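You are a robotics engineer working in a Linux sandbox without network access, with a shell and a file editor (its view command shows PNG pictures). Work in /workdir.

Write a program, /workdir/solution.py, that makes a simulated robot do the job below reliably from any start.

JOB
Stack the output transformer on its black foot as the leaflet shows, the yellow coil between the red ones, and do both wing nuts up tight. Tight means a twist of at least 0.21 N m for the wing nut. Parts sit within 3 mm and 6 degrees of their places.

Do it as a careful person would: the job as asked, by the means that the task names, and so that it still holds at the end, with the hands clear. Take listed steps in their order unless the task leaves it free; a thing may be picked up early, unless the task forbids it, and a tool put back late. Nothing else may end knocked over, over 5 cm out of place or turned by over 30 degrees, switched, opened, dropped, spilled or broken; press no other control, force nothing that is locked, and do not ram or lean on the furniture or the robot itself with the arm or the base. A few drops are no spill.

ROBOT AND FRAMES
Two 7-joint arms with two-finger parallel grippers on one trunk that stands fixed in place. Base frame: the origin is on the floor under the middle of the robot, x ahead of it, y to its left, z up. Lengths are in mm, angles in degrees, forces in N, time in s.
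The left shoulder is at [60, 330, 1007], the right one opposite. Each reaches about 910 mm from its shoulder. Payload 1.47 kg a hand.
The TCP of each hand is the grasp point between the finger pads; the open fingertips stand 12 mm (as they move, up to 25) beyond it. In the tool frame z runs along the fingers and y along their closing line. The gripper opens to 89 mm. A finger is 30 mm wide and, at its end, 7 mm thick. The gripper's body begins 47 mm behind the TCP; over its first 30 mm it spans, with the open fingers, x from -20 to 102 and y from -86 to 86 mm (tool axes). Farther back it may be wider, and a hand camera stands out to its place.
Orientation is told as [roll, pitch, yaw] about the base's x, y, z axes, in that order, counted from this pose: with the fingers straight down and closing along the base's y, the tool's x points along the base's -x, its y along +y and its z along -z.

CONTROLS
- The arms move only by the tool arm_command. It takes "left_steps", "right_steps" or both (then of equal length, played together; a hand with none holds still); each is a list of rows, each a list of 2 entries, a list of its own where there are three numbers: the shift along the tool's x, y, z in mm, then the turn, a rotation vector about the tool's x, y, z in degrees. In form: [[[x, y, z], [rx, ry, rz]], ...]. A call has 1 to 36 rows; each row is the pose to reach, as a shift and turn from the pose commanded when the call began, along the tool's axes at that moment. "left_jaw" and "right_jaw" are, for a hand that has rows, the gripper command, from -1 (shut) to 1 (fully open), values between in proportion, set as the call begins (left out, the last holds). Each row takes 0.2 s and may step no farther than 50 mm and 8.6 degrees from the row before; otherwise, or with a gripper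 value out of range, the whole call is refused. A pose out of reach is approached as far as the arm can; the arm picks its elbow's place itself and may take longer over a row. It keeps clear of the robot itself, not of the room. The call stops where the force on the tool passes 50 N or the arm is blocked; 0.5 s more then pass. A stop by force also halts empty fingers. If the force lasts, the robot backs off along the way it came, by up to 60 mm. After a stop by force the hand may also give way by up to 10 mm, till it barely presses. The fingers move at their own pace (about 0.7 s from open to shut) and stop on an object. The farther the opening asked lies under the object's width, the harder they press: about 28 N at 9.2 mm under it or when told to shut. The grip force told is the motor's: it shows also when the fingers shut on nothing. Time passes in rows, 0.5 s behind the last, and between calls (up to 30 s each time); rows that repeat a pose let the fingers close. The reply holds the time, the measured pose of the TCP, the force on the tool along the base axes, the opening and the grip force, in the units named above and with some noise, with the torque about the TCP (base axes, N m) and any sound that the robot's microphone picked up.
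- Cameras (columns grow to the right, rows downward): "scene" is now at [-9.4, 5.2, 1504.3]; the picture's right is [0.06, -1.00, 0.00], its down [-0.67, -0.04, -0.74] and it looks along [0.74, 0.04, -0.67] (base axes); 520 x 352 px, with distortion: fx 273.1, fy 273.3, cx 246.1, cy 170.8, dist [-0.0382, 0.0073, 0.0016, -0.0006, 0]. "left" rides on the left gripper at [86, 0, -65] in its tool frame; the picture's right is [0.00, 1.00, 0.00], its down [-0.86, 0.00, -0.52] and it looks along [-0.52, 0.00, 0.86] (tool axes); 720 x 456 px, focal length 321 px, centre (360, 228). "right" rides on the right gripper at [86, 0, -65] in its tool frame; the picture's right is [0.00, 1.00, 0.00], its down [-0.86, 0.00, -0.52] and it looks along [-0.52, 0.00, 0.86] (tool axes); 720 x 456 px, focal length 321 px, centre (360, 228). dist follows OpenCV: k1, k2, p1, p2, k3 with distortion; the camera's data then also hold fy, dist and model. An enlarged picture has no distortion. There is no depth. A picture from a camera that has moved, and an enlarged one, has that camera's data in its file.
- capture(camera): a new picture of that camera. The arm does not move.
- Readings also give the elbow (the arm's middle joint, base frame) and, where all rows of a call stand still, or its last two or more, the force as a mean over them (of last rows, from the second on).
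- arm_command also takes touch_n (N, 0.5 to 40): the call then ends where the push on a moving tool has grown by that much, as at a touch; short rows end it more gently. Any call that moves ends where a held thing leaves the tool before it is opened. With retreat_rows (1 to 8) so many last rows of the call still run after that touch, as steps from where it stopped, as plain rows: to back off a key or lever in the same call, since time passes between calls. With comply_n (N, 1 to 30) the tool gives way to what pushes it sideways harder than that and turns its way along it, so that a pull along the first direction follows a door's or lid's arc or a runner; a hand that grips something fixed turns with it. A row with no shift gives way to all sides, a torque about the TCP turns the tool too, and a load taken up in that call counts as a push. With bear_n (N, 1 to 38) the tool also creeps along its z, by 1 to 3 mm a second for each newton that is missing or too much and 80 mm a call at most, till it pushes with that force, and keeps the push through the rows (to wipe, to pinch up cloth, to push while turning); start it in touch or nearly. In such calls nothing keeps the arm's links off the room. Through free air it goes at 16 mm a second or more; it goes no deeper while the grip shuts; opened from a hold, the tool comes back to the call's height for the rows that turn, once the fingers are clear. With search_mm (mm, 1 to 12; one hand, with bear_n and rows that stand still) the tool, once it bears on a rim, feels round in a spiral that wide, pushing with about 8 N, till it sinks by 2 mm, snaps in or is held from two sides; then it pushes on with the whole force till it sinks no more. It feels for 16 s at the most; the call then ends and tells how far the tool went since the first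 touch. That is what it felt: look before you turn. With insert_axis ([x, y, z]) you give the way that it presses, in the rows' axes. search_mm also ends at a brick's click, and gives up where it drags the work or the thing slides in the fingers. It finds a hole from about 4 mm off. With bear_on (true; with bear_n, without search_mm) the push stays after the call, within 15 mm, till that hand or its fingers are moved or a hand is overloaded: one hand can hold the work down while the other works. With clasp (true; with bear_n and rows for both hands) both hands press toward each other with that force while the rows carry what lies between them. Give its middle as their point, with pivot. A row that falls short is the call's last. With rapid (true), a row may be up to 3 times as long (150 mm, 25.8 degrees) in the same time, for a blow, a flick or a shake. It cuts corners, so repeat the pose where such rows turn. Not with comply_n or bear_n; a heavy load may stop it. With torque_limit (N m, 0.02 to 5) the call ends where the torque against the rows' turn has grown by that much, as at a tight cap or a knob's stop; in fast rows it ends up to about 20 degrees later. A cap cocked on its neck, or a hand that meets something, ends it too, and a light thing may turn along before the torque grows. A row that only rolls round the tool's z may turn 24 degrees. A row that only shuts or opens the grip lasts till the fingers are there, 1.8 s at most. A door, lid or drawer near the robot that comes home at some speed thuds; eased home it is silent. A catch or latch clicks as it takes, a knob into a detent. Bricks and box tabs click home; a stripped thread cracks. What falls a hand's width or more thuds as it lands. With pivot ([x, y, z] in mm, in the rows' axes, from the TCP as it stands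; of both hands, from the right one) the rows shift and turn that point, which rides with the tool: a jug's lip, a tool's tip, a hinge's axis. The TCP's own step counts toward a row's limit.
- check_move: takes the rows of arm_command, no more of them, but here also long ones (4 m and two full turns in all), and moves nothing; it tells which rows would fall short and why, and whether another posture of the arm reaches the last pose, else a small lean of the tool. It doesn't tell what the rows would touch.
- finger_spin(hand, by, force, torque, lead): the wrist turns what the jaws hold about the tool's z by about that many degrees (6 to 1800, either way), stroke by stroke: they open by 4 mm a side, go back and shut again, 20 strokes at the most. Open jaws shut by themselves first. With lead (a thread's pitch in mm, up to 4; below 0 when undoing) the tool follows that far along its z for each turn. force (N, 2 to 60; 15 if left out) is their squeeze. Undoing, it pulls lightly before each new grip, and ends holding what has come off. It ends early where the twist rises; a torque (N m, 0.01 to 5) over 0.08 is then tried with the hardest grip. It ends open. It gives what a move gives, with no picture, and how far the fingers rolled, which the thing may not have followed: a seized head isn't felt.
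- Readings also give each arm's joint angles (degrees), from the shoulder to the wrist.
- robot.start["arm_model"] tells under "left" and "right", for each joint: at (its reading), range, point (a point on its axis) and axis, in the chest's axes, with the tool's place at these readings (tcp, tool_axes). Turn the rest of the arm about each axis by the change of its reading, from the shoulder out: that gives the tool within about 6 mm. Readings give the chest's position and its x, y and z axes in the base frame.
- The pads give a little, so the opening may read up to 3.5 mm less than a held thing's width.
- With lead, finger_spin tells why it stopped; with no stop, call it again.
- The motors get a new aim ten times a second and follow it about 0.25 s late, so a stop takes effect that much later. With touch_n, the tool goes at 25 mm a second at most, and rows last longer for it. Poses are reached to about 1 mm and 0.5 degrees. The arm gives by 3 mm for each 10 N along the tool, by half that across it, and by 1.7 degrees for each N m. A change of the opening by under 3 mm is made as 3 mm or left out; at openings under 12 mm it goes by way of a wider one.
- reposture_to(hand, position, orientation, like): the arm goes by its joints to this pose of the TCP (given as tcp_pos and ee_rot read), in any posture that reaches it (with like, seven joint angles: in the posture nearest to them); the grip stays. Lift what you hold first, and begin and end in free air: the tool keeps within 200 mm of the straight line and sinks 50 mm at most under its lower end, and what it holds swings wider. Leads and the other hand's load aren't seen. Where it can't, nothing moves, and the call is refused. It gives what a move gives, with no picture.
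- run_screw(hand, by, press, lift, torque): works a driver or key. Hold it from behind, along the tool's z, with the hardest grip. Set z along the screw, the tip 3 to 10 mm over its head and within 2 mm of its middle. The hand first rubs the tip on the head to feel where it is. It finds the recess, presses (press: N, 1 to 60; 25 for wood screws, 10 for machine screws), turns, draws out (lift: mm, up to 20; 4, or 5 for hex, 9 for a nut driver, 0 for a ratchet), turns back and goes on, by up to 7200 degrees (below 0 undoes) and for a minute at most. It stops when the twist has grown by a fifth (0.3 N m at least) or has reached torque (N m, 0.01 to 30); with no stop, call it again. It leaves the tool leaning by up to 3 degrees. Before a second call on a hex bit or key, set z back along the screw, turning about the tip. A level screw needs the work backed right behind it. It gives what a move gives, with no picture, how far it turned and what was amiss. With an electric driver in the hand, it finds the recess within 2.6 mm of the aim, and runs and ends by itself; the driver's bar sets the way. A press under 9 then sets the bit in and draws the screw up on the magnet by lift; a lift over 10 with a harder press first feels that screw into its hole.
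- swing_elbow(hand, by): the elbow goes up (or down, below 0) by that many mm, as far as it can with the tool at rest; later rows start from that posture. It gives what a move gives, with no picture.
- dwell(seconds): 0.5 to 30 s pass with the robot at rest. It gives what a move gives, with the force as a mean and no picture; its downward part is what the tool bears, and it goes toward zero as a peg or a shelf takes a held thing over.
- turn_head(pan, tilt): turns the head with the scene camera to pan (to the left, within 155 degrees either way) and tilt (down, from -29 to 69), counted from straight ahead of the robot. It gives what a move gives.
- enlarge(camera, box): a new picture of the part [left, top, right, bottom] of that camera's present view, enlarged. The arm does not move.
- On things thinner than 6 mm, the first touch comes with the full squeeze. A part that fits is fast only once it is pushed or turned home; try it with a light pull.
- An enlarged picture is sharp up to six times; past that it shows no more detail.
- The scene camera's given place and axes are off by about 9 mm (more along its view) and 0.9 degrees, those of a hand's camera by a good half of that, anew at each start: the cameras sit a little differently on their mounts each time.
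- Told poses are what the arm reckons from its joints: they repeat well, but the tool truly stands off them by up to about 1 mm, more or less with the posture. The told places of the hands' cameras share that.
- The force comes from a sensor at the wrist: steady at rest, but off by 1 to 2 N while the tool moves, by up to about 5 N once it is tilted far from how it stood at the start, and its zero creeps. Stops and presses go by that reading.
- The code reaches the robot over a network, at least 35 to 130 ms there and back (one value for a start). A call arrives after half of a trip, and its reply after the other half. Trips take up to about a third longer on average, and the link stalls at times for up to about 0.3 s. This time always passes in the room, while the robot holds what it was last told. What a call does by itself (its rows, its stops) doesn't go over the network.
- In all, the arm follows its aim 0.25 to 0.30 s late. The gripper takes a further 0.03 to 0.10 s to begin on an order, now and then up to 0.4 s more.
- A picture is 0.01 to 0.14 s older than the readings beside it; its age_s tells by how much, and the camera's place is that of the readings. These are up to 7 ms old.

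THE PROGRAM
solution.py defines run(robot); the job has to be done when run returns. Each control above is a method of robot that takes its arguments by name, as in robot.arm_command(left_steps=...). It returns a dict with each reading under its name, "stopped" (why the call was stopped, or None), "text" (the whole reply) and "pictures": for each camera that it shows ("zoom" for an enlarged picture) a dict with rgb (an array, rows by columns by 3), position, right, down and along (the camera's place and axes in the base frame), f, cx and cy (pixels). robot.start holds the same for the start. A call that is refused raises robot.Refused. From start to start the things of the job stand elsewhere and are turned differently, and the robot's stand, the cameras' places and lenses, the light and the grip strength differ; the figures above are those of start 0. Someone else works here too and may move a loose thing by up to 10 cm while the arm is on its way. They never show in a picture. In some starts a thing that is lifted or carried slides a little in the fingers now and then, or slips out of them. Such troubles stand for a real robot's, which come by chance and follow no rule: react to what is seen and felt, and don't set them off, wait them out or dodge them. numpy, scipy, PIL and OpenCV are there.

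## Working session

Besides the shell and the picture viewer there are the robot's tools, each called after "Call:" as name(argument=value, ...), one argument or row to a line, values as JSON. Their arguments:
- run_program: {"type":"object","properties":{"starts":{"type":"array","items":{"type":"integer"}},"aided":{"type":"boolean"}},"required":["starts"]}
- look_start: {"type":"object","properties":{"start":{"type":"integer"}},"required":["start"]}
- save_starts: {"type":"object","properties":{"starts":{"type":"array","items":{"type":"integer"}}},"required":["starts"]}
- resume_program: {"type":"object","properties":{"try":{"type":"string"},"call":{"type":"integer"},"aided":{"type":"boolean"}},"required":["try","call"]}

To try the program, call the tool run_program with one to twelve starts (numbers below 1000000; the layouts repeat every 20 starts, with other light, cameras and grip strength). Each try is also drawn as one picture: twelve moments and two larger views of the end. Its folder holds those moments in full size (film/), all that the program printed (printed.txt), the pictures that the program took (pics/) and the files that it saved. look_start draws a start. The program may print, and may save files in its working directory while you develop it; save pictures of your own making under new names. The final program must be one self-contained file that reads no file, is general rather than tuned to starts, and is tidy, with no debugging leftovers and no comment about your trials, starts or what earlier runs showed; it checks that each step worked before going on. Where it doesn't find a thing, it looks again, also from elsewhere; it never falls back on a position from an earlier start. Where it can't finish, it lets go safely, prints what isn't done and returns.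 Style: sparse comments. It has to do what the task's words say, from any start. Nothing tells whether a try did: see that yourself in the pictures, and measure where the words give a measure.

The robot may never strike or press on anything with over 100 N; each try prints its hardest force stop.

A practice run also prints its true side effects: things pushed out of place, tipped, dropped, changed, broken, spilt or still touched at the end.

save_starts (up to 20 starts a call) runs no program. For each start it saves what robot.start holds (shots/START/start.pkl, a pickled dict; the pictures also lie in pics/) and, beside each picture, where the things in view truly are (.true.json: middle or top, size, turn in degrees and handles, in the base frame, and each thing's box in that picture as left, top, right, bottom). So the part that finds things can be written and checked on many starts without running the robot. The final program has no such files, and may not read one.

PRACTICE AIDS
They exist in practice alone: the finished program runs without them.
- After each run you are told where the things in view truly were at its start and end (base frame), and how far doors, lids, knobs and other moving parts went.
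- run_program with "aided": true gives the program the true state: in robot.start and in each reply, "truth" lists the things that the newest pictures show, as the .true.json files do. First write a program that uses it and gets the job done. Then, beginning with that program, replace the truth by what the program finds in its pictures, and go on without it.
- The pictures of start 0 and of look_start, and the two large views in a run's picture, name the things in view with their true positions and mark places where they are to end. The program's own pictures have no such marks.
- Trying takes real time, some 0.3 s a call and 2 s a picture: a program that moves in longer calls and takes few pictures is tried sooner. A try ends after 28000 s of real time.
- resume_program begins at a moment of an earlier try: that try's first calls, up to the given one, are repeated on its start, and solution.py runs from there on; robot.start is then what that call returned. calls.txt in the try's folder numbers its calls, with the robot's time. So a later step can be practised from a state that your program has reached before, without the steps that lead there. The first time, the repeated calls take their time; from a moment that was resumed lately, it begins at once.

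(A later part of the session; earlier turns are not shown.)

```bash
cd /workdir && cut -c1-190 runs/061_start352/log.txt | head -120
```

```text
1 2s    > l 9 {'left_jaw': 1.0} [519.0, 249.2, 1088.8] [0.4, 0.1, -0.1] F [0.1, 0.2, 0.1] Tz 0.0 w 88.8 
2 5s    > r 10 {'right_jaw': 1.0} [520.8, -250.3, 1046.9] [-0.1, 0.2, -0.2] F [-0.1, -0.4, 0.5] Tz 0.01 w 88.8 
3 8s    > l 0  [644.3, 140.7, 1004.1] [-0.1, 22.0, -179.8] F [-0.7, 0.2, 0.3] Tz -0.01 w 88.8 
4 10s    > l 2  [644.1, 141.7, 1003.3] [-0.1, 22.1, 179.8] F [-0.2, 0.2, 0.2] Tz -0.01 w 88.8 
7 10s      fit - [644.0 140.7 1003.2 y179.8 t22.1] 1.00 z006
9 10s      fit foot [695.3 -51.7 759.1 y89.7 t0.0] 0.89 z009
10 24s    > r 0  [660.1, -253.0, 999.3] [0.0, 21.8, 179.8] F [0.0, 0.0, 0.0] Tz 0.0 w 88.8 
11 25s    > r 2  [658.6, -251.9, 999.2] [0.0, 22.3, 179.8] F [-0.1, -0.2, 0.1] Tz 0.01 w 88.8 
14 25s      fit - [659.1 -253.1 999.2 y179.7 t22.3] 0.99 z013
16 34s    > l 5 {'left_jaw': 1.0} [566.7, 269.1, 989.4] [0.3, 0.0, -178.0] F [-0.1, -0.1, 0.4] Tz 0.0 w 88.8 
17 36s    > r 10 {'right_jaw': -0.64} [566.5, -49.2, 805.5] [0.2, 0.0, 179.7] F [0.0, -0.2, 0.2] Tz 0.0 w 16.4 
18 40s    > r 17 {'touch_n': 5.0} [567.2, -49.5, 782.3] [0.1, 0.0, 179.7] F [0.0, -0.3, 0.6] Tz 0.01 w 16.4 stopped in row 13 (right hand): the force on the tool changed by as much as was as
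19 40s    > r 2  [566.6, -49.8, 802.4] [0.1, 0.1, 179.7] F [0.0, -0.2, 0.1] Tz 0.0 w 16.4 
19 40s   felt 756.8 right mount [-0.8  -0.05  2.38] bias [ 0.45 -1.18 -0.02] lens [ -3.13  -0.83 -14.51   0.02  -0.13   0.23]
20 42s    > r 4  [566.5, -49.4, 911.9] [0.1, 0.1, 179.7] F [0.2, 0.1, 0.1] Tz 0.0 w 16.4 
21 44s    > r 9 {'right_jaw': 1.0} [563.4, -371.4, 988.1] [-0.1, 0.2, 160.6] F [0.1, 0.2, 0.1] Tz 0.0 w 88.8 
22 48s    > l 12 {'left_jaw': -0.64} [566.7, -50.4, 806.3] [0.2, 0.2, 179.8] F [0.1, -0.2, 0.0] Tz 0.0 w 15.6 
23 51s    > l 17 {'touch_n': 5.0} [566.6, -50.6, 783.8] [0.1, 0.2, 179.8] F [0.1, 0.5, 0.8] Tz 0.01 w 15.6 stopped in row 13 (left hand): the force on the tool changed by as much as was aske
24 52s    > l 2  [567.1, -50.1, 803.7] [0.2, 0.2, 179.8] F [-0.1, 0.1, 0.2] Tz 0.0 w 15.6 
24 52s   felt 758.2 left mount [ 0.27 -0.1   0.6 ] bias [-0.02 -0.92 -0.13] lens [-2.66 -3.52  7.61  0.12  0.1   0.24]
24 52s BUILD 0 core cor1.00 red1.26 red1.38 yel1.34 bar1.33 cha1.34 col1.03 col1.17 str1.06 win1.03 win0.95
24 52s   plan ('left', [0, 13, 0])
25 53s    > l 4  [566.9, -50.8, 912.0] [0.2, 0.2, 179.8] F [0.2, 0.1, 0.1] Tz 0.0 w 15.6 
26 55s    > l 4 {'left_jaw': 1.0} [636.8, -50.7, 970.8] [0.0, 14.8, 179.7] F [-0.3, 0.4, 0.4] Tz -0.01 w 88.8 
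28 57s    > l 9 {'left_jaw': 1.0} [674.2, -49.9, 911.1] [4.7, 0.5, -130.3] F [0.2, 0.0, 0.0] Tz 0.0 w 88.8 
29 57s      fit foot [696.5 -52.0 758.6 y89.7 t0.0] 0.72 z027
29 57s      fit foot [696.5 -52.0 758.6 y89.7 t0.0] 0.68 z027
30 62s    > l 22 {'left_jaw': 1.0} [756.2, 170.1, 862.4] [0.0, 13.1, 89.7] F [-0.1, 0.2, -0.1] Tz 0.01 w 88.8 
31 62s      fit core [757.2 169.3 758.1 y89.8 t0.0] 0.89 z031
31 62s   pinch [757.3 171.2 801.0 y89.8 t13.0] [25.4 14.  34.8]
32 64s    > l 4 {'left_jaw': -0.11} [757.5, 172.3, 838.2] [0.2, 13.1, 89.7] F [-0.2, 0.0, 0.0] Tz 0.01 w 39.2 
33 67s    > l 11 {'touch_n': 6} [757.6, 172.4, 801.2] [0.2, 13.1, 89.7] F [0.3, -0.1, 0.0] Tz -0.01 w 39.2 
34 68s    > l 1 {'left_jaw': -1.0} [757.2, 172.4, 801.3] [0.2, 13.1, 89.7] F [-1.6, 0.3, 0.4] Tz -0.01 w 24.8 
35 70s    > l 4  [758.1, 172.3, 805.9] [0.1, 13.1, 89.7] F [0.1, 0.0, -5.4] Tz 0.0 w 24.8 
36 75s    > l 22  [696.6, -49.3, 836.1] [0.1, 12.7, 89.7] F [0.0, 0.3, -5.7] Tz 0.0 w 24.8 
37 75s      fit core [696.5 -52.1 792.8 y89.6 t0.4] 0.90 z037
37 75s      fit core [696.4 -51.8 792.7 y89.6 t0.6] 0.90 z037
37 75s      fit foot [697.0 -51.5 758.6 y89.6 t0.0] 0.40 z037
37 75s   held [  7.93  -0.07 -42.08  -0.21 -13.28  -0.07]
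38 77s    > l 4  [697.0, -47.9, 816.2] [0.3, 13.1, 89.7] F [0.1, 0.1, -5.3] Tz 0.0 w 24.8 
39 80s    > l 11 {'touch_n': 5.0} [696.9, -48.5, 805.5] [0.3, 13.1, 89.7] F [0.8, 0.3, -4.2] Tz 0.0 w 24.8 stopped in row 11 (left hand): the force on the tool changed by as much as was aske
40 81s    > l 1 {'left_jaw': -0.2} [697.0, -49.1, 806.3] [0.1, 13.3, 89.7] F [0.1, 0.1, 0.0] Tz 0.0 w 35.6 
41 83s    > l 7  [695.9, -48.1, 893.8] [-1.3, 13.9, 89.4] F [0.0, 0.1, 0.0] Tz 0.0 w 35.6 
42 84s    > l 1 {'left_jaw': 1.0} [696.0, -48.0, 893.9] [-1.3, 13.9, 89.4] F [0.0, 0.1, 0.1] Tz 0.0 w 88.4 
43 84s      fit core [697.2 -51.9 762.4 y89.4 t0.1] 0.77 z043
43 84s      fit foot [697.3 -51.1 758.7 y89.5 t0.0] 0.37 z043
43 84s   seat off [-0.83  0.03 -0.25 -0.08  0.05 -0.1 ]
43 84s BUILD 1 red coil 
43 84s   plan ('left', [180, 14, 0])
44 88s    > l 13 {'left_jaw': 1.0} [707.4, 308.5, 818.8] [-0.2, 14.2, 90.0] F [0.3, 0.0, -0.1] Tz -0.01 w 88.4 
45 88s      fit red coil [707.3 304.3 758.1 y-90.2 t0.0] 1.00 z045
45 88s   pinch [707.3 308.7 783.6 y89.8 t14.0] [54.  14.  10.8]
46 89s    > l 4 {'left_jaw': 0.53} [707.7, 309.5, 795.7] [0.0, 14.3, 89.5] F [-0.1, 0.2, 0.0] Tz 0.0 w 68.4 
47 91s    > l 6 {'touch_n': 6} [706.5, 309.1, 782.9] [0.0, 13.8, 90.0] F [0.3, 0.1, 0.1] Tz -0.01 w 68.4 
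48 93s    > l 1 {'left_jaw': -1.0} [707.0, 308.9, 784.3] [0.0, 13.8, 90.0] F [0.1, 0.1, 2.6] Tz 0.0 w 54.0 
49 94s    > l 4  [707.3, 309.0, 789.1] [0.0, 13.8, 90.0] F [0.0, 0.2, -0.9] Tz 0.0 w 54.0 
50 100s    > l 26  [697.7, -47.4, 854.7] [-0.5, 14.1, 89.5] F [0.2, 0.1, -0.9] Tz -0.02 w 54.0 
51 100s      fit red coil [697.9 -52.0 828.4 y89.4 t0.5] 0.83 z051
51 100s      fit red coil [697.9 -51.7 827.9 y89.5 t1.2] 0.75 z051
51 100s      fit core [697.2 -51.7 762.4 y89.4 t0.1] 0.90 z051
51 100s   held [  2.9   -0.01 -25.84  -0.05 -14.14  -0.14]
52 102s    > l 4  [697.2, -47.4, 843.1] [0.0, 14.1, 89.6] F [-0.1, -0.1, -0.9] Tz 0.0 w 54.0 
53 104s    > l 19 {'touch_n': 5.0} [697.3, -47.2, 836.0] [0.1, 14.0, 89.6] F [-0.7, 0.6, -1.2] Tz 0.01 w 54.0 stopped in row 9 (left hand): the force on the tool changed by as much as was as
54 105s    > l 5  [696.9, -47.3, 856.9] [0.0, 14.1, 89.6] F [0.3, 0.2, -0.9] Tz -0.01 w 54.0 
55 107s    > l 4  [697.2, -46.8, 855.8] [0.0, 14.5, 89.4] F [0.1, -0.1, -0.8] Tz -0.01 w 54.0 
56 107s      fit red coil [697.3 -51.5 829.8 y89.3 t0.4] 0.89 z056
56 107s      fit red coil [697.3 -51.4 829.5 y89.3 t0.6] 0.74 z056
56 107s      fit core [697.2 -51.6 762.4 y89.4 t0.1] 1.00 z056
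56 107s   held [  3.06   0.02 -25.96   0.01 -14.28  -0.05]
57 109s    > l 4  [697.5, -47.5, 843.5] [0.0, 14.5, 89.4] F [0.1, 0.1, -0.7] Tz -0.01 w 54.0 
58 111s    > l 19 {'touch_n': 5.0} [697.3, -47.0, 836.4] [0.1, 14.4, 89.4] F [-0.4, 0.5, -1.0] Tz 0.0 w 54.0 stopped in row 9 (left hand): the force on the tool changed by as much as was ask
59 130s    > l 5 {'bear_n': 6, 'search_mm': 2, 'insert_axis': [-0.25, -0.0, 0.97]} [697.7, -45.0, 801.1] [0.3, 14.3, 87.8] F [-3.2, -6.4, 5.2] Tz 0.12 w 54.0 the left tool went since the fir
60 132s    > l 1 {'left_jaw': 0.44} [697.5, -45.0, 801.0] [0.3, 14.2, 87.7] F [0.5, -0.1, 0.0] Tz -0.02 w 64.3 
61 134s    > l 8  [700.0, -38.0, 889.5] [-1.1, 14.3, 88.5] F [0.2, -0.1, 0.1] Tz -0.01 w 64.3 
62 136s    > l 1 {'left_jaw': 1.0} [700.1, -38.0, 889.5] [-1.1, 14.3, 88.5] F [0.1, -0.1, 0.1] Tz -0.01 w 88.8 
63 136s      fit red coil [697.8 -50.9 775.6 y87.5 t0.0] 0.80 z063
63 136s   seat off [ 0.76 -0.57  0.47  0.08 -0.06 -1.96]
63 136s BUILD 2 yellow coil 
63 136s   plan ('left', [180, 14, 0])
64 139s    > l 14 {'left_jaw': 1.0} [785.7, 311.7, 819.9] [-3.2, 13.6, 89.5] F [0.0, 0.0, 0.4] Tz 0.0 w 88.8 
65 139s      fit yellow coil [789.2 304.6 758.5 y-90.3 t0.0] 0.99 z065
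65 139s   pinch [789.2 308.9 784.0 y89.7 t14.0] [54.  14.  10.8]
66 141s    > l 4 {'left_jaw': 0.53} [788.2, 310.5, 796.3] [-2.8, 13.7, 89.4] F [0.2, 0.1, 0.1] Tz -0.01 w 68.0 
67 142s    > l 4 {'touch_n': 6} [788.3, 310.0, 783.5] [-2.7, 13.7, 89.4] F [0.2, 0.0, 0.2] Tz -0.01 w 68.0 
68 144s    > l 1 {'left_jaw': -1.0} [787.9, 310.3, 785.0] [-2.7, 13.7, 89.4] F [0.3, -0.1, 2.6] Tz -0.01 w 54.0 
69 146s    > l 4  [788.1, 310.2, 789.0] [-2.7, 13.7, 89.4] F [0.1, 0.1, -1.3] Tz -0.01 w 54.0 
70 152s    > l 29  [698.5, -45.5, 855.4] [-0.2, 14.0, 89.4] F [0.3, -0.1, -0.9] Tz -0.01 w 54.0 
71 152s      fit yellow coil [698.5 -51.6 828.8 y88.7 t0.1] 0.77 z071
71 152s      fit yellow coil [698.5 -51.5 828.6 y88.7 t0.1] 0.75 z071
71 152s      fit core [697.3 -51.6 762.5 y89.5 t0.1] 0.20 z071
71 152s   held [  1.63   0.01 -26.5    0.29 -14.15  -0.71]
72 154s    > l 4  [696.3, -45.8, 843.9] [-0.5, 14.2, 90.2] F [0.3, 0.1, -0.7] Tz -0.01 w 54.0 
73 156s    > l 16 {'touch_n': 5.0} [696.7, -45.1, 837.1] [-0.4, 13.9, 90.2] F [0.2, -0.3, -1.4] Tz -0.01 w 54.0 stopped in row 8 (left hand): the force on the tool changed by as much as was 
74 158s    > l 5  [697.2, -45.6, 856.3] [0.1, 14.0, 90.3] F [0.1, -0.1, -1.0] Tz -0.01 w 54.0 
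75 159s    > l 4  [697.4, -46.1, 856.6] [-0.4, 14.5, 90.0] F [-0.1, -0.1, -0.7] Tz 0.0 w 54.0 
76 159s      fit yellow coil [697.7 -52.3 830.3 y89.2 t0.4] 0.81 z076
76 159s      fit yellow coil [697.7 -52.5 830.4 y89.0 t1.0] 0.83 z076
76 159s      fit core [697.4 -50.9 762.5 y89.5 t0.1] 0.65 z076
76 159s   held [  1.82   0.01 -26.7    0.41 -14.27  -0.76]
77 161s    > l 4  [697.7, -44.7, 844.5] [-0.4, 14.5, 90.2] F [0.3, -0.1, -0.8] Tz -0.01 w 54.0 
78 164s    > l 16 {'touch_n': 5.0} [697.4, -44.6, 818.3] [-0.4, 14.5, 90.2] F [-0.1, 0.2, 0.2] Tz -0.01 w 54.0 stopped in row 13 (left hand): the force on the tool changed by as much as was 
79 181s    > l 5 {'bear_n': 6, 'search_mm': 2, 'insert_axis': [-0.25, 0.01, 0.97]} [694.7, -43.5, 816.9] [-0.9, 16.5, 90.4] F [2.4, -0.3, 4.9] Tz -0.02 w 54.0 the left tool went since the fi
80 198s    > l 5 {'bear_n': 6, 'search_mm': 2, 'insert_axis': [-0.28, 0.02, 0.96]} [696.8, -42.9, 816.8] [-1.1, 16.3, 88.7] F [-1.5, -0.1, 5.8] Tz 0.01 w 54.0 the left tool went since the fi
81 200s    > l 9  [697.1, -41.0, 851.7] [-1.1, 15.7, 88.2] F [0.2, 0.0, -0.9] Tz -0.01 w 54.0 
82 202s    > l 4  [697.5, -43.8, 853.3] [-0.6, 14.0, 89.6] F [0.2, 0.1, -0.8] Tz -0.01 w 54.0 
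83 202s      fit yellow coil [697.7 -49.5 826.7 y89.0 t0.4] 0.30 z083
83 202s      fit yellow coil [698.0 -48.7 822.6 y89.4 t3.0] 0.91 z083
83 202s      fit core [697.3 -50.4 762.5 y89.4 t0.1] 0.40 z083
83 202s   held [  3.65   0.08 -30.31   0.4  -17.19  -0.27]
84 204s    > l 4  [696.7, -44.0, 859.1] [-0.6, 16.9, 89.5] F [0.4, -0.2, -0.9] Tz -0.02 w 54.0 
85 204s      fit yellow coil [697.2 -50.5 828.7 y89.5 t0.3] 0.89 z085
85 204s      fit yellow coil [697.2 -50.8 829.1 y89.5 t0.3] 0.90 z085
85 204s      fit core [697.3 -50.6 762.5 y89.4 t0.1] 0.36 z085
85 204s   held [  3.76   0.08 -30.37   0.42 -17.39  -0.12]
86 206s    > l 4  [696.9, -44.0, 847.8] [-0.6, 17.4, 89.5] F [0.2, -0.2, -0.9] Tz -0.01 w 54.0 
87 208s    > l 16 {'touch_n': 5.0} [697.0, -43.5, 841.1] [-0.4, 17.3, 89.5] F [-0.3, 0.9, 0.1] Tz -0.03 w 54.0 stopped in row 9 (left hand): the force on the tool changed by as much as was a
88 212s    > l 5 {'bear_n': 6, 'search_mm': 2, 'insert_axis': [-0.3, 0.01, 0.95]} [696.4, -43.6, 817.2] [-0.9, 17.2, 89.4] F [0.2, 0.4, 0.4] Tz -0.02 w 54.0 the left tool went since the firs
89 213s    > l 1 {'left_jaw': 0.44} [696.4, -43.6, 817.2] [-0.9, 17.3, 89.4] F [0.2, 0.0, 0.2] Tz -0.01 w 64.0 
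90 215s    > l 7  [697.0, -42.9, 893.4] [-0.9, 17.3, 89.4] F [0.3, -0.2, 0.0] Tz -0.02 w 64.3 
91 216s    > l 1 {'left_jaw': 1.0} [697.1, -42.9, 893.4] [-0.9, 17.3, 89.4] F [0.3, -0.3, 0.1] Tz -0.02 w 88.8 
```

Call:
run_program(
  starts=[400,401,402,403,404,405,406,407,408,409,410,411],
)

```text
start 400: the program ran to its end; ended at 723 s after 422 calls; force stops 0; side effects: none; picture: runs/062_start400/film.png
truly, at the start (base frame, mm): three-legged iron core middle [756.0, 170.0, 782.0], turned -90.0 degrees; red coil middle [706.0, 305.0, 763.0], turned -90.0 degrees; yellow coil middle [788.0, 305.0, 763.0], turned -90.0 degrees; red coil middle [624.0, 305.0, 763.0], turned -90.0 degrees; iron bar middle [656.0, 170.0, 771.0], turned -90.0 degrees; steel clamp channel middle [711.0, -260.0, 768.0], turned -90.0 degrees; terminal strip middle [781.0, -260.0, 770.0], turned -90.0 degrees; white collar middle [641.0, -230.0, 764.0], turned -90.0 degrees; white collar middle [641.0, -290.0, 764.0], turned -90.0 degrees; wing nut middle [691.0, -410.0, 766.0], turned -20.0 degrees; wing nut middle [771.0, -410.0, 766.0], turned 10.0 degrees
truly, at the end (base frame, mm): three-legged iron core middle [696.0, -51.0, 786.0], turned -90.0 degrees; red coil middle [696.0, -51.0, 804.0], turned -90.0 degrees; yellow coil middle [696.0, -51.0, 792.0], turned -90.0 degrees; red coil middle [696.0, -52.0, 780.0], turned -90.0 degrees; iron bar middle [696.0, -51.0, 818.0], turned -91.0 degrees; steel clamp channel middle [696.0, -50.0, 821.0], turned -90.0 degrees; terminal strip middle [696.0, -50.0, 846.0], turned -90.0 degrees; white collar middle [696.0, 4.0, 834.0], turned -60.0 degrees; wing nut middle [696.0, 3.0, 854.0], turned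 -29.0 degrees; teal t-shirt middle [684.0, 491.0, 789.0], its own corners (two of the hem, then the upper outer ends) [[692.0, 398.0, 748.0], [665.0, 502.0, 747.0], [813.0, 411.0, 757.0], [624.0, 422.0, 746.0]], the middle of its top edge [716.0, 602.0, 750.0], 12% lying open; folded teal t-shirt middle [707.0, -633.0, 774.0], turned -89.0 degrees; folded teal t-shirt middle [713.0, -628.0, 754.0], turned -91.0 degrees; transformer foot middle [696.0, -51.0, 808.0], turned -91.0 degrees; transformer board middle [686.0, -50.0, 758.0], turned -90.0 degrees

start 401: the program ran to its end; ended at 764 s after 451 calls; force stops 0; side effects: none; picture: runs/062_start401/film.png
truly, at the start (base frame, mm): three-legged iron core middle [756.0, 170.0, 782.0], turned -90.0 degrees; red coil middle [706.0, 305.0, 763.0], turned -90.0 degrees; yellow coil middle [788.0, 305.0, 763.0], turned -90.0 degrees; red coil middle [624.0, 305.0, 763.0], turned -90.0 degrees; iron bar middle [656.0, 170.0, 771.0], turned -90.0 degrees; steel clamp channel middle [711.0, -260.0, 768.0], turned -90.0 degrees; terminal strip middle [781.0, -260.0, 770.0], turned -90.0 degrees; white collar middle [641.0, -230.0, 764.0], turned -90.0 degrees; white collar middle [641.0, -290.0, 764.0], turned -90.0 degrees; wing nut middle [691.0, -410.0, 766.0], turned -20.0 degrees; wing nut middle [771.0, -410.0, 766.0], turned 10.0 degrees
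truly, at the end (base frame, mm): three-legged iron core middle [696.0, -50.0, 786.0], turned -90.0 degrees; red coil middle [696.0, -51.0, 780.0], turned -90.0 degrees; yellow coil middle [696.0, -51.0, 792.0], turned -90.0 degrees; red coil middle [696.0, -50.0, 804.0], turned -90.0 degrees; iron bar middle [696.0, -51.0, 818.0], turned -90.0 degrees; steel clamp channel middle [695.0, -51.0, 821.0], turned -90.0 degrees; terminal strip middle [696.0, -50.0, 846.0], turned -90.0 degrees; white collar middle [696.0, 4.0, 834.0], turned -60.0 degrees; wing nut middle [696.0, 3.0, 854.0], turned -51.0 degrees; wing nut middle [695.0, -105.0, 854.0], turned -65.0 degrees; teal t-shirt middle [684.0, 491.0, 789.0], its own corners (two of the hem, then the upper outer ends) [[692.0, 398.0, 748.0], [665.0, 502.0, 747.0], [813.0, 411.0, 757.0], [624.0, 422.0, 746.0]], the middle of its top edge [716.0, 602.0, 750.0], 12% lying open; folded teal t-shirt middle [707.0, -633.0, 774.0], turned -89.0 degrees; folded teal t-shirt middle [713.0, -628.0, 754.0], turned -91.0 degrees; transformer foot middle [695.0, -51.0, 808.0], turned -90.0 degrees; transformer board middle [686.0, -50.0, 758.0], turned -90.0 degrees

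start 402: the program ran to its end; ended at 960 s after 554 calls; force stops 0; side effects: none; picture: runs/062_start402/film.png
truly, at the start (base frame, mm): three-legged iron core middle [756.0, 170.0, 782.0], turned -90.0 degrees; red coil middle [706.0, 305.0, 763.0], turned -90.0 degrees; yellow coil middle [788.0, 305.0, 763.0], turned -90.0 degrees; red coil middle [624.0, 305.0, 763.0], turned -90.0 degrees; iron bar middle [656.0, 170.0, 771.0], turned -90.0 degrees; steel clamp channel middle [711.0, -260.0, 768.0], turned -90.0 degrees; terminal strip middle [781.0, -260.0, 770.0], turned -90.0 degrees; white collar middle [641.0, -230.0, 764.0], turned -90.0 degrees; white collar middle [641.0, -290.0, 764.0], turned -90.0 degrees; wing nut middle [691.0, -410.0, 766.0], turned -20.0 degrees; wing nut middle [771.0, -410.0, 766.0], turned 10.0 degrees
truly, at the end (base frame, mm): three-legged iron core middle [696.0, -51.0, 786.0], turned -90.0 degrees; red coil middle [696.0, -51.0, 780.0], turned -90.0 degrees; yellow coil middle [696.0, -51.0, 792.0], turned -89.0 degrees; red coil middle [696.0, -51.0, 804.0], turned -90.0 degrees; iron bar middle [696.0, -50.0, 818.0], turned -90.0 degrees; steel clamp channel middle [696.0, -50.0, 821.0], turned -90.0 degrees; terminal strip middle [696.0, -50.0, 846.0], turned -90.0 degrees; white collar middle [696.0, 4.0, 834.0], turned -60.0 degrees; wing nut middle [696.0, -104.0, 854.0], turned -65.0 degrees; wing nut middle [695.0, 4.0, 854.0], turned 23.0 degrees; teal t-shirt middle [684.0, 491.0, 789.0], its own corners (two of the hem, then the upper outer ends) [[692.0, 398.0, 748.0], [665.0, 502.0, 747.0], [813.0, 411.0, 757.0], [624.0, 422.0, 746.0]], the middle of its top edge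 [716.0, 602.0, 750.0], 12% lying open; folded teal t-shirt middle [707.0, -633.0, 774.0], turned -89.0 degrees; folded teal t-shirt middle [713.0, -628.0, 754.0], turned -91.0 degrees; transformer foot middle [696.0, -50.0, 808.0], turned -90.0 degrees; transformer board middle [686.0, -50.0, 758.0], turned -90.0 degrees
Stopped: the wing nuts are not tight. Not done: tightening the wing nuts

start 403: the program ran to its end; ended at 713 s after 426 calls; force stops 0; side effects: none; picture: runs/062_start403/film.png
truly, at the start (base frame, mm): three-legged iron core middle [756.0, 170.0, 782.0], turned -90.0 degrees; red coil middle [706.0, 305.0, 763.0], turned -90.0 degrees; yellow coil middle [788.0, 305.0, 763.0], turned -90.0 degrees; red coil middle [624.0, 305.0, 763.0], turned -90.0 degrees; iron bar middle [656.0, 170.0, 771.0], turned -90.0 degrees; steel clamp channel middle [711.0, -260.0, 768.0], turned -90.0 degrees; terminal strip middle [781.0, -260.0, 770.0], turned -90.0 degrees; white collar middle [641.0, -230.0, 764.0], turned -90.0 degrees; white collar middle [641.0, -290.0, 764.0], turned -90.0 degrees; teal t-shirt middle [684.0, 491.0, 789.0], its own corners (two of the hem, then the upper outer ends) [[692.0, 398.0, 748.0], [665.0, 502.0, 747.0], [813.0, 411.0, 757.0], [624.0, 422.0, 746.0]], the middle of its top edge [716.0, 602.0, 750.0], 12% lying open; transformer foot middle [696.0, -50.0, 808.0], turned -90.0 degrees; transformer board middle [686.0, -50.0, 758.0], turned -90.0 degrees
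truly, at the end (base frame, mm): three-legged iron core middle [696.0, -51.0, 786.0], turned -90.0 degrees; red coil middle [696.0, -52.0, 804.0], turned -90.0 degrees; yellow coil middle [697.0, -51.0, 792.0], turned -90.0 degrees; red coil middle [696.0, -51.0, 780.0], turned -90.0 degrees; iron bar middle [696.0, -50.0, 818.0], turned -91.0 degrees; steel clamp channel middle [697.0, -51.0, 821.0], turned -91.0 degrees; terminal strip middle [697.0, -50.0, 846.0], turned -91.0 degrees; white collar middle [697.0, 3.0, 834.0], turned -61.0 degrees; wing nut middle [697.0, 3.0, 854.0], turned -27.0 degrees; teal t-shirt middle [684.0, 491.0, 789.0], its own corners (two of the hem, then the upper outer ends) [[692.0, 398.0, 748.0], [665.0, 502.0, 747.0], [813.0, 411.0, 757.0], [624.0, 422.0, 746.0]], the middle of its top edge [716.0, 602.0, 750.0], 12% lying open; folded teal t-shirt middle [707.0, -633.0, 774.0], turned -89.0 degrees; folded teal t-shirt middle [713.0, -628.0, 754.0], turned -91.0 degrees; transformer foot middle [696.0, -51.0, 808.0], turned -91.0 degrees; transformer board middle [686.0, -50.0, 758.0], turned -90.0 degrees

start 404: the program ran to its end; ended at 952 s after 518 calls; force stops 0; side effects: none; picture: runs/062_start404/film.png
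truly, at the start (base frame, mm): three-legged iron core middle [756.0, 170.0, 782.0], turned -90.0 degrees; red coil middle [706.0, 305.0, 763.0], turned -90.0 degrees; yellow coil middle [788.0, 305.0, 763.0], turned -90.0 degrees; red coil middle [624.0, 305.0, 763.0], turned -90.0 degrees; iron bar middle [656.0, 170.0, 771.0], turned -90.0 degrees; steel clamp channel middle [711.0, -260.0, 768.0], turned -90.0 degrees; terminal strip middle [781.0, -260.0, 770.0], turned -90.0 degrees; white collar middle [641.0, -230.0, 764.0], turned -90.0 degrees; white collar middle [641.0, -290.0, 764.0], turned -90.0 degrees; wing nut middle [691.0, -410.0, 766.0], turned -20.0 degrees; wing nut middle [771.0, -410.0, 766.0], turned 10.0 degrees; teal t-shirt middle [684.0, 491.0, 789.0], its own corners (two of the hem, then the upper outer ends) [[692.0, 398.0, 748.0], [665.0, 502.0, 747.0], [813.0, 411.0, 757.0], [624.0, 422.0, 746.0]], the middle of its top edge [716.0, 602.0, 750.0], 12% lying open
truly, at the end (base frame, mm): three-legged iron core middle [696.0, -50.0, 786.0], turned -90.0 degrees; red coil middle [697.0, -50.0, 804.0], turned -90.0 degrees; yellow coil middle [696.0, -50.0, 792.0], turned -89.0 degrees; red coil middle [696.0, -50.0, 780.0], turned -90.0 degrees; steel clamp channel middle [696.0, -51.0, 821.0], turned -91.0 degrees; terminal strip middle [697.0, -51.0, 846.0], turned -91.0 degrees; white collar middle [697.0, 4.0, 834.0], turned -60.0 degrees; wing nut middle [697.0, 4.0, 854.0], turned -29.0 degrees; teal t-shirt middle [684.0, 491.0, 789.0], its own corners (two of the hem, then the upper outer ends) [[692.0, 398.0, 748.0], [665.0, 502.0, 747.0], [813.0, 411.0, 757.0], [624.0, 422.0, 746.0]], the middle of its top edge [716.0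, 602.0, 750.0], 12% lying open; folded teal t-shirt middle [707.0, -633.0, 774.0], turned -89.0 degrees; folded teal t-shirt middle [713.0, -628.0, 754.0], turned -91.0 degrees; transformer foot middle [696.0, -50.0, 808.0], turned -91.0 degrees; transformer board middle [686.0, -50.0, 758.0], turned -90.0 degrees

start 405: the program ran to its end; ended at 719 s after 417 calls; force stops 0; side effects: none; picture: runs/062_start405/film.png
truly, at the start (base frame, mm): three-legged iron core middle [756.0, 170.0, 782.0], turned -90.0 degrees; red coil middle [706.0, 305.0, 763.0], turned -90.0 degrees; yellow coil middle [788.0, 305.0, 763.0], turned -90.0 degrees; red coil middle [624.0, 305.0, 763.0], turned -90.0 degrees; iron bar middle [656.0, 170.0, 771.0], turned -90.0 degrees; steel clamp channel middle [711.0, -260.0, 768.0], turned -90.0 degrees; terminal strip middle [781.0, -260.0, 770.0], turned -90.0 degrees; white collar middle [641.0, -230.0, 764.0], turned -90.0 degrees; white collar middle [641.0, -290.0, 764.0], turned -90.0 degrees
truly, at the end (base frame, mm): three-legged iron core middle [696.0, -51.0, 786.0], turned -90.0 degrees; red coil middle [696.0, -51.0, 804.0], turned -90.0 degrees; yellow coil middle [697.0, -51.0, 792.0], turned -90.0 degrees; red coil middle [696.0, -51.0, 780.0], turned -90.0 degrees; iron bar middle [697.0, -50.0, 818.0], turned -91.0 degrees; steel clamp channel middle [697.0, -50.0, 821.0], turned -91.0 degrees; terminal strip middle [697.0, -50.0, 846.0], turned -91.0 degrees; white collar middle [696.0, -104.0, 834.0], turned -61.0 degrees; wing nut middle [697.0, 4.0, 854.0], turned -28.0 degrees; teal t-shirt middle [684.0, 491.0, 789.0], its own corners (two of the hem, then the upper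 outer ends) [[692.0, 398.0, 748.0], [665.0, 502.0, 747.0], [813.0, 411.0, 757.0], [624.0, 422.0, 746.0]], the middle of its top edge [716.0, 602.0, 750.0], 12% lying open; folded teal t-shirt middle [707.0, -633.0, 774.0], turned -89.0 degrees; folded teal t-shirt middle [713.0, -628.0, 754.0], turned -91.0 degrees; transformer foot middle [696.0, -50.0, 808.0], turned -91.0 degrees; transformer board middle [686.0, -50.0, 758.0], turned -90.0 degrees

start 406: the program ran to its end; ended at 925 s after 535 calls; force stops 0; side effects: none; picture: runs/062_start406/film.png
truly, at the start (base frame, mm): three-legged iron core middle [756.0, 170.0, 782.0], turned -90.0 degrees; red coil middle [706.0, 305.0, 763.0], turned -90.0 degrees; yellow coil middle [788.0, 305.0, 763.0], turned -90.0 degrees; red coil middle [624.0, 305.0, 763.0], turned -90.0 degrees; iron bar middle [656.0, 170.0, 771.0], turned -90.0 degrees; steel clamp channel middle [711.0, -260.0, 768.0], turned -90.0 degrees; terminal strip middle [781.0, -260.0, 770.0], turned -90.0 degrees; white collar middle [641.0, -230.0, 764.0], turned -90.0 degrees; white collar middle [641.0, -290.0, 764.0], turned -90.0 degrees; wing nut middle [691.0, -410.0, 766.0], turned -20.0 degrees; wing nut middle [771.0, -410.0, 766.0], turned 10.0 degrees; teal t-shirt middle [684.0, 491.0, 789.0], its own corners (two of the hem, then the upper outer ends) [[692.0, 398.0, 748.0], [665.0, 502.0, 747.0], [813.0, 411.0, 757.0], [624.0, 422.0, 746.0]], the middle of its top edge [716.0, 602.0, 750.0], 12% lying open
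truly, at the end (base frame, mm): three-legged iron core middle [696.0, -51.0, 786.0], turned -90.0 degrees; red coil middle [696.0, -52.0, 780.0], turned -90.0 degrees; yellow coil middle [696.0, -52.0, 792.0], turned -90.0 degrees; red coil middle [696.0, -52.0, 804.0], turned -90.0 degrees; iron bar middle [696.0, -51.0, 818.0], turned -90.0 degrees; steel clamp channel middle [696.0, -51.0, 821.0], turned -90.0 degrees; terminal strip middle [696.0, -51.0, 846.0], turned -90.0 degrees; wing nut middle [695.0, -105.0, 854.0], turned -76.0 degrees; teal t-shirt middle [684.0, 491.0, 789.0], its own corners (two of the hem, then the upper outer ends) [[692.0, 398.0, 748.0], [665.0, 502.0, 747.0], [813.0, 411.0, 757.0], [624.0, 422.0, 746.0]], the middle of its top edge [716.0, 602.0, 750.0], 12% lying open; folded teal t-shirt middle [707.0, -633.0, 774.0], turned -89.0 degrees; folded teal t-shirt middle [713.0, -628.0, 754.0], turned -91.0 degrees; transformer foot middle [695.0, -51.0, 808.0], turned -90.0 degrees; transformer board middle [686.0, -50.0, 758.0], turned -90.0 degrees

start 407: the program ran to its end; ended at 737 s after 425 calls; force stops 0; side effects: none; picture: runs/062_start407/film.png
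truly, at the start (base frame, mm): three-legged iron core middle [756.0, 170.0, 782.0], turned -90.0 degrees; red coil middle [706.0, 305.0, 763.0], turned -90.0 degrees; yellow coil middle [788.0, 305.0, 763.0], turned -90.0 degrees; red coil middle [624.0, 305.0, 763.0], turned -90.0 degrees; iron bar middle [656.0, 170.0, 771.0], turned -90.0 degrees; steel clamp channel middle [711.0, -260.0, 768.0], turned -90.0 degrees; terminal strip middle [781.0, -260.0, 770.0], turned -90.0 degrees; white collar middle [641.0, -230.0, 764.0], turned -90.0 degrees; white collar middle [641.0, -290.0, 764.0], turned -90.0 degrees; wing nut middle [691.0, -410.0, 766.0], turned -20.0 degrees; wing nut middle [771.0, -410.0, 766.0], turned 10.0 degrees
truly, at the end (base frame, mm): three-legged iron core middle [696.0, -50.0, 786.0], turned -90.0 degrees; red coil middle [696.0, -51.0, 804.0], turned -90.0 degrees; yellow coil middle [696.0, -50.0, 792.0], turned -90.0 degrees; red coil middle [696.0, -50.0, 780.0], turned -90.0 degrees; iron bar middle [696.0, -51.0, 818.0], turned -91.0 degrees; steel clamp channel middle [697.0, -50.0, 821.0], turned -91.0 degrees; terminal strip middle [696.0, -51.0, 846.0], turned -90.0 degrees; white collar middle [696.0, 4.0, 834.0], turned -60.0 degrees; wing nut middle [696.0, 4.0, 854.0], turned -27.0 degrees; folded teal t-shirt middle [707.0, -632.0, 774.0], turned -89.0 degrees; folded teal t-shirt middle [713.0, -628.0, 754.0], turned -91.0 degrees; transformer foot middle [696.0, -50.0, 808.0], turned -91.0 degrees; transformer board middle [686.0, -50.0, 758.0], turned -90.0 degrees; teal t-shirt middle [683.0, 492.0, 789.0], its own corners (two of the hem, then the upper outer ends) [[692.0, 398.0, 748.0], [664.0, 502.0,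 747.0], [812.0, 411.0, 757.0], [624.0, 423.0, 746.0]], the middle of its top edge [716.0, 602.0, 750.0], 12% lying open

start 408: the program ran to its end; ended at 720 s after 424 calls; force stops 0; side effects: none; picture: runs/062_start408/film.png
truly, at the start (base frame, mm): three-legged iron core middle [756.0, 170.0, 782.0], turned -90.0 degrees; red coil middle [706.0, 305.0, 763.0], turned -90.0 degrees; yellow coil middle [788.0, 305.0, 763.0], turned -90.0 degrees; red coil middle [624.0, 305.0, 763.0], turned -90.0 degrees; iron bar middle [656.0, 170.0, 771.0], turned -90.0 degrees; steel clamp channel middle [711.0, -260.0, 768.0], turned -90.0 degrees; terminal strip middle [781.0, -260.0, 770.0], turned -90.0 degrees; white collar middle [641.0, -230.0, 764.0], turned -90.0 degrees; white collar middle [641.0, -290.0, 764.0], turned -90.0 degrees; wing nut middle [691.0, -410.0, 766.0], turned -20.0 degrees; wing nut middle [771.0, -410.0, 766.0], turned 10.0 degrees
truly, at the end (base frame, mm): three-legged iron core middle [696.0, -51.0, 786.0], turned -91.0 degrees; red coil middle [696.0, -50.0, 780.0], turned -91.0 degrees; yellow coil middle [696.0, -51.0, 792.0], turned -90.0 degrees; red coil middle [697.0, -51.0, 804.0], turned -91.0 degrees; iron bar middle [696.0, -51.0, 818.0], turned -91.0 degrees; steel clamp channel middle [696.0, -50.0, 821.0], turned -91.0 degrees; terminal strip middle [697.0, -50.0, 846.0], turned -90.0 degrees; white collar middle [697.0, 3.0, 834.0], turned -61.0 degrees; wing nut middle [696.0, 3.0, 854.0], turned -30.0 degrees; teal t-shirt middle [684.0, 491.0, 789.0], its own corners (two of the hem, then the upper outer ends) [[692.0, 398.0, 748.0], [665.0, 502.0, 747.0], [813.0, 411.0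, 757.0], [624.0, 422.0, 746.0]], the middle of its top edge [716.0, 602.0, 750.0], 12% lying open; folded teal t-shirt middle [707.0, -633.0, 774.0], turned -89.0 degrees; folded teal t-shirt middle [713.0, -628.0, 754.0], turned -91.0 degrees; transformer foot middle [696.0, -51.0, 808.0], turned -91.0 degrees; transformer board middle [686.0, -50.0, 758.0], turned -90.0 degrees

start 409: the program ran to its end; ended at 740 s after 425 calls; force stops 0; side effects: none; picture: runs/062_start409/film.png
truly, at the start (base frame, mm): three-legged iron core middle [756.0, 170.0, 782.0], turned -90.0 degrees; red coil middle [706.0, 305.0, 763.0], turned -90.0 degrees; yellow coil middle [788.0, 305.0, 763.0], turned -90.0 degrees; red coil middle [624.0, 305.0, 763.0], turned -90.0 degrees; iron bar middle [656.0, 170.0, 771.0], turned -90.0 degrees; steel clamp channel middle [711.0, -260.0, 768.0], turned -90.0 degrees; terminal strip middle [781.0, -260.0, 770.0], turned -90.0 degrees; white collar middle [641.0, -230.0, 764.0], turned -90.0 degrees; white collar middle [641.0, -290.0, 764.0], turned -90.0 degrees; wing nut middle [771.0, -410.0, 766.0], turned 10.0 degrees; folded teal t-shirt middle [707.0, -633.0, 774.0], turned -89.0 degrees; folded teal t-shirt middle [713.0, -628.0, 754.0], turned -91.0 degrees
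truly, at the end (base frame, mm): three-legged iron core middle [696.0, -50.0, 786.0], turned -90.0 degrees; red coil middle [696.0, -50.0, 804.0], turned -90.0 degrees; yellow coil middle [697.0, -50.0, 792.0], turned -90.0 degrees; red coil middle [696.0, -50.0, 780.0], turned -90.0 degrees; iron bar middle [696.0, -51.0, 818.0], turned -91.0 degrees; steel clamp channel middle [696.0, -50.0, 821.0], turned -90.0 degrees; terminal strip middle [696.0, -51.0, 846.0], turned -90.0 degrees; white collar middle [697.0, 3.0, 834.0], turned -41.0 degrees; wing nut middle [697.0, 3.0, 854.0], turned -26.0 degrees; teal t-shirt middle [684.0, 491.0, 789.0], its own corners (two of the hem, then the upper outer ends) [[692.0, 398.0, 748.0], [665.0, 502.0, 747.0], [813.0, 411.0, 757.0], [624.0, 422.0, 746.0]], the middle of its top edge [716.0, 602.0, 750.0], 12% lying open; folded teal t-shirt middle [707.0, -633.0, 774.0], turned -89.0 degrees; folded teal t-shirt middle [713.0, -628.0, 754.0], turned -91.0 degrees; transformer foot middle [696.0, -51.0, 808.0], turned -91.0 degrees; transformer board middle [686.0, -50.0, 758.0], turned -90.0 degrees

start 410: the program ran to its end; ended at 744 s after 423 calls; force stops 0; side effects: none; picture: runs/062_start410/film.png
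truly, at the start (base frame, mm): three-legged iron core middle [756.0, 170.0, 782.0], turned -90.0 degrees; red coil middle [706.0, 305.0, 763.0], turned -90.0 degrees; yellow coil middle [788.0, 305.0, 763.0], turned -90.0 degrees; red coil middle [624.0, 305.0, 763.0], turned -90.0 degrees; iron bar middle [656.0, 170.0, 771.0], turned -90.0 degrees; steel clamp channel middle [711.0, -260.0, 768.0], turned -90.0 degrees; terminal strip middle [781.0, -260.0, 770.0], turned -90.0 degrees; white collar middle [641.0, -230.0, 764.0], turned -90.0 degrees; white collar middle [641.0, -290.0, 764.0], turned -90.0 degrees; wing nut middle [771.0, -410.0, 766.0], turned 10.0 degrees; folded teal t-shirt middle [707.0, -633.0, 774.0], turned -89.0 degrees; folded teal t-shirt middle [713.0, -628.0, 754.0], turned -91.0 degrees
truly, at the end (base frame, mm): three-legged iron core middle [696.0, -50.0, 786.0], turned -91.0 degrees; red coil middle [696.0, -50.0, 780.0], turned -91.0 degrees; yellow coil middle [696.0, -51.0, 792.0], turned -90.0 degrees; red coil middle [696.0, -51.0, 804.0], turned -90.0 degrees; iron bar middle [696.0, -51.0, 818.0], turned -91.0 degrees; steel clamp channel middle [696.0, -50.0, 821.0], turned -91.0 degrees; terminal strip middle [697.0, -50.0, 846.0], turned -90.0 degrees; white collar middle [697.0, 4.0, 834.0], turned -60.0 degrees; wing nut middle [696.0, 4.0, 854.0], turned -27.0 degrees; teal t-shirt middle [684.0, 491.0, 789.0], its own corners (two of the hem, then the upper outer ends) [[692.0, 398.0, 748.0], [665.0, 502.0, 747.0], [813.0, 411.0, 757.0], [624.0, 422.0, 746.0]], the middle of its top edge [716.0, 602.0, 750.0], 12% lying open; folded teal t-shirt middle [707.0, -633.0, 774.0], turned -89.0 degrees; folded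 teal t-shirt middle [713.0, -628.0, 754.0], turned -91.0 degrees; transformer foot middle [696.0, -50.0, 808.0], turned -91.0 degrees; transformer board middle [686.0, -50.0, 758.0], turned -90.0 degrees

start 411: the program ran to its end; ended at 759 s after 425 calls; force stops 0; side effects: none; picture: runs/062_start411/film.png
truly, at the start (base frame, mm): three-legged iron core middle [756.0, 170.0, 782.0], turned -90.0 degrees; red coil middle [706.0, 305.0, 763.0], turned -90.0 degrees; yellow coil middle [788.0, 305.0, 763.0], turned -90.0 degrees; red coil middle [624.0, 305.0, 763.0], turned -90.0 degrees; iron bar middle [656.0, 170.0, 771.0], turned -90.0 degrees; steel clamp channel middle [711.0, -260.0, 768.0], turned -90.0 degrees; terminal strip middle [781.0, -260.0, 770.0], turned -90.0 degrees; white collar middle [641.0, -230.0, 764.0], turned -90.0 degrees; white collar middle [641.0, -290.0, 764.0], turned -90.0 degrees; wing nut middle [691.0, -410.0, 766.0], turned -20.0 degrees; wing nut middle [771.0, -410.0, 766.0], turned 10.0 degrees
truly, at the end (base frame, mm): three-legged iron core middle [696.0, -50.0, 786.0], turned -91.0 degrees; red coil middle [697.0, -50.0, 804.0], turned -91.0 degrees; yellow coil middle [697.0, -50.0, 792.0], turned -90.0 degrees; red coil middle [697.0, -51.0, 780.0], turned -90.0 degrees; iron bar middle [696.0, -50.0, 818.0], turned -91.0 degrees; steel clamp channel middle [696.0, -51.0, 821.0], turned -91.0 degrees; terminal strip middle [696.0, -51.0, 846.0], turned -90.0 degrees; white collar middle [697.0, 4.0, 834.0], turned -60.0 degrees; wing nut middle [695.0, -105.0, 854.0], turned -59.0 degrees; wing nut middle [696.0, 3.0, 854.0], turned -29.0 degrees; teal t-shirt middle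 [684.0, 491.0, 789.0], its own corners (two of the hem, then the upper outer ends) [[692.0, 398.0, 748.0], [665.0, 502.0, 747.0], [813.0, 411.0, 757.0], [624.0, 422.0, 746.0]], the middle of its top edge [716.0, 602.0, 750.0], 12% lying open; folded teal t-shirt middle [707.0, -633.0, 774.0], turned -89.0 degrees; folded teal t-shirt middle [713.0, -628.0, 754.0], turned -91.0 degrees; transformer foot middle [696.0, -51.0, 808.0], turned -91.0 degrees; transformer board middle [686.0, -50.0, 758.0], turned -90.0 degrees
```

```bash
cd /workdir; ls runs/062_start402 runs/062_start402/pics | tr '\n' ' '; echo; head -3 runs/062_start402/calls.txt | cut -c1-300; sed -n 195,560p runs/062_start402/calls.txt | cut -c1-110 | awk 'NR%1==0' | head -20
```

```text
runs/062_start402: calls.txt film film.png pics printed.txt solution.py  runs/062_start402/pics: 000_left.json 000_left.png 000_right.json 000_right.png 000_scene.json 000_scene.png 006_left.json 006_left.png 007_zoom.json 007_zoom.png 008_zoom.json 008_zoom.png 009_left.json 009_left.png 010_zoom.json 010_zoom.png 014_right.json 014_right.png 015_zoom.json 015_zoom.png 016_zoom.json 016_zoom.png 017_right.json 017_right.png 033_zoom.json 033_zoom.png 036_zoom.json 036_zoom.png 039_zoom.json 039_zoom.png 047_zoom.json 047_zoom.png 054_zoom.json 054_zoom.png 057_zoom.json 057_zoom.png 065_zoom.json 065_zoom.png 072_zoom.json 072_zoom.png 075_zoom.json 075_zoom.png 083_zoom.json 083_zoom.png 090_zoom.json 090_zoom.png 092_zoom.json 092_zoom.png 100_zoom.json 100_zoom.png 107_zoom.json 107_zoom.png 109_zoom.json 109_zoom.png 116_zoom.json 116_zoom.png 123_zoom.json 123_zoom.png 126_zoom.json 126_zoom.png 129_zoom.json 129_zoom.png 131_zoom.json 131_zoom.png 138_zoom.json 138_zoom.png 145_zoom.json 145_zoom.png 147_zoom.json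 147_zoom.png 154_zoom.json 154_zoom.png 162_zoom.json 162_zoom.png 164_zoom.json 164_zoom.png 171_zoom.json 171_zoom.png 178_zoom.json 178_zoom.png 180_zoom.json 180_zoom.png 187_zoom.json 187_zoom.png 194_zoom.json 194_zoom.png 197_zoom.json 197_zoom.png 205_zoom.json 205_zoom.png 211_zoom.json 211_zoom.png 213_zoom.json 213_zoom.png 221_zoom.json 221_zoom.png 228_zoom.json 228_zoom.png 230_zoom.json 230_zoom.png 286_zoom.json 286_zoom.png 341_zoom.json 341_zoom.png 350_zoom.json 350_zoom.png 359_zoom.json 359_zoom.png 388_zoom.json 388_zoom.png 417_zoom.json 417_zoom.png 431_zoom.json 431_zoom.png 460_zoom.json 460_zoom.png 473_zoom.json 473_zoom.png 487_zoom.json 487_zoom.png 496_zoom.json 496_zoom.png 504_zoom.json 504_zoom.png 521_zoom.json 521_zoom.png 533_zoom.json 533_zoom.png 542_zoom.json 542_zoom.png 558_zoom.json 558_zoom.png 571_zoom.json 571_zoom.png 579_zoom.json 579_zoom.png 596_zoom.json 596_zoom.png 
1 1.2 s arm_command
2 2.5 s arm_command
3 7.4 s reposture_to
195 364.7 s arm_command
196 366.3 s arm_command
197 367.6 s arm_command
198 369.2 s arm_command
199 370.5 s arm_command
200 372.9 s arm_command
201 374.1 s arm_command
202 376.4 s arm_command
203 377.6 s arm_command
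204 380.1 s arm_command
205 381.3 s arm_command
206 383.6 s arm_command
207 384.8 s arm_command
208 387.2 s arm_command
209 388.5 s arm_command
210 390.7 s arm_command
211 391.8 s arm_command
212 394.2 s arm_command
213 395.4 s arm_command
214 397.7 s arm_command
```

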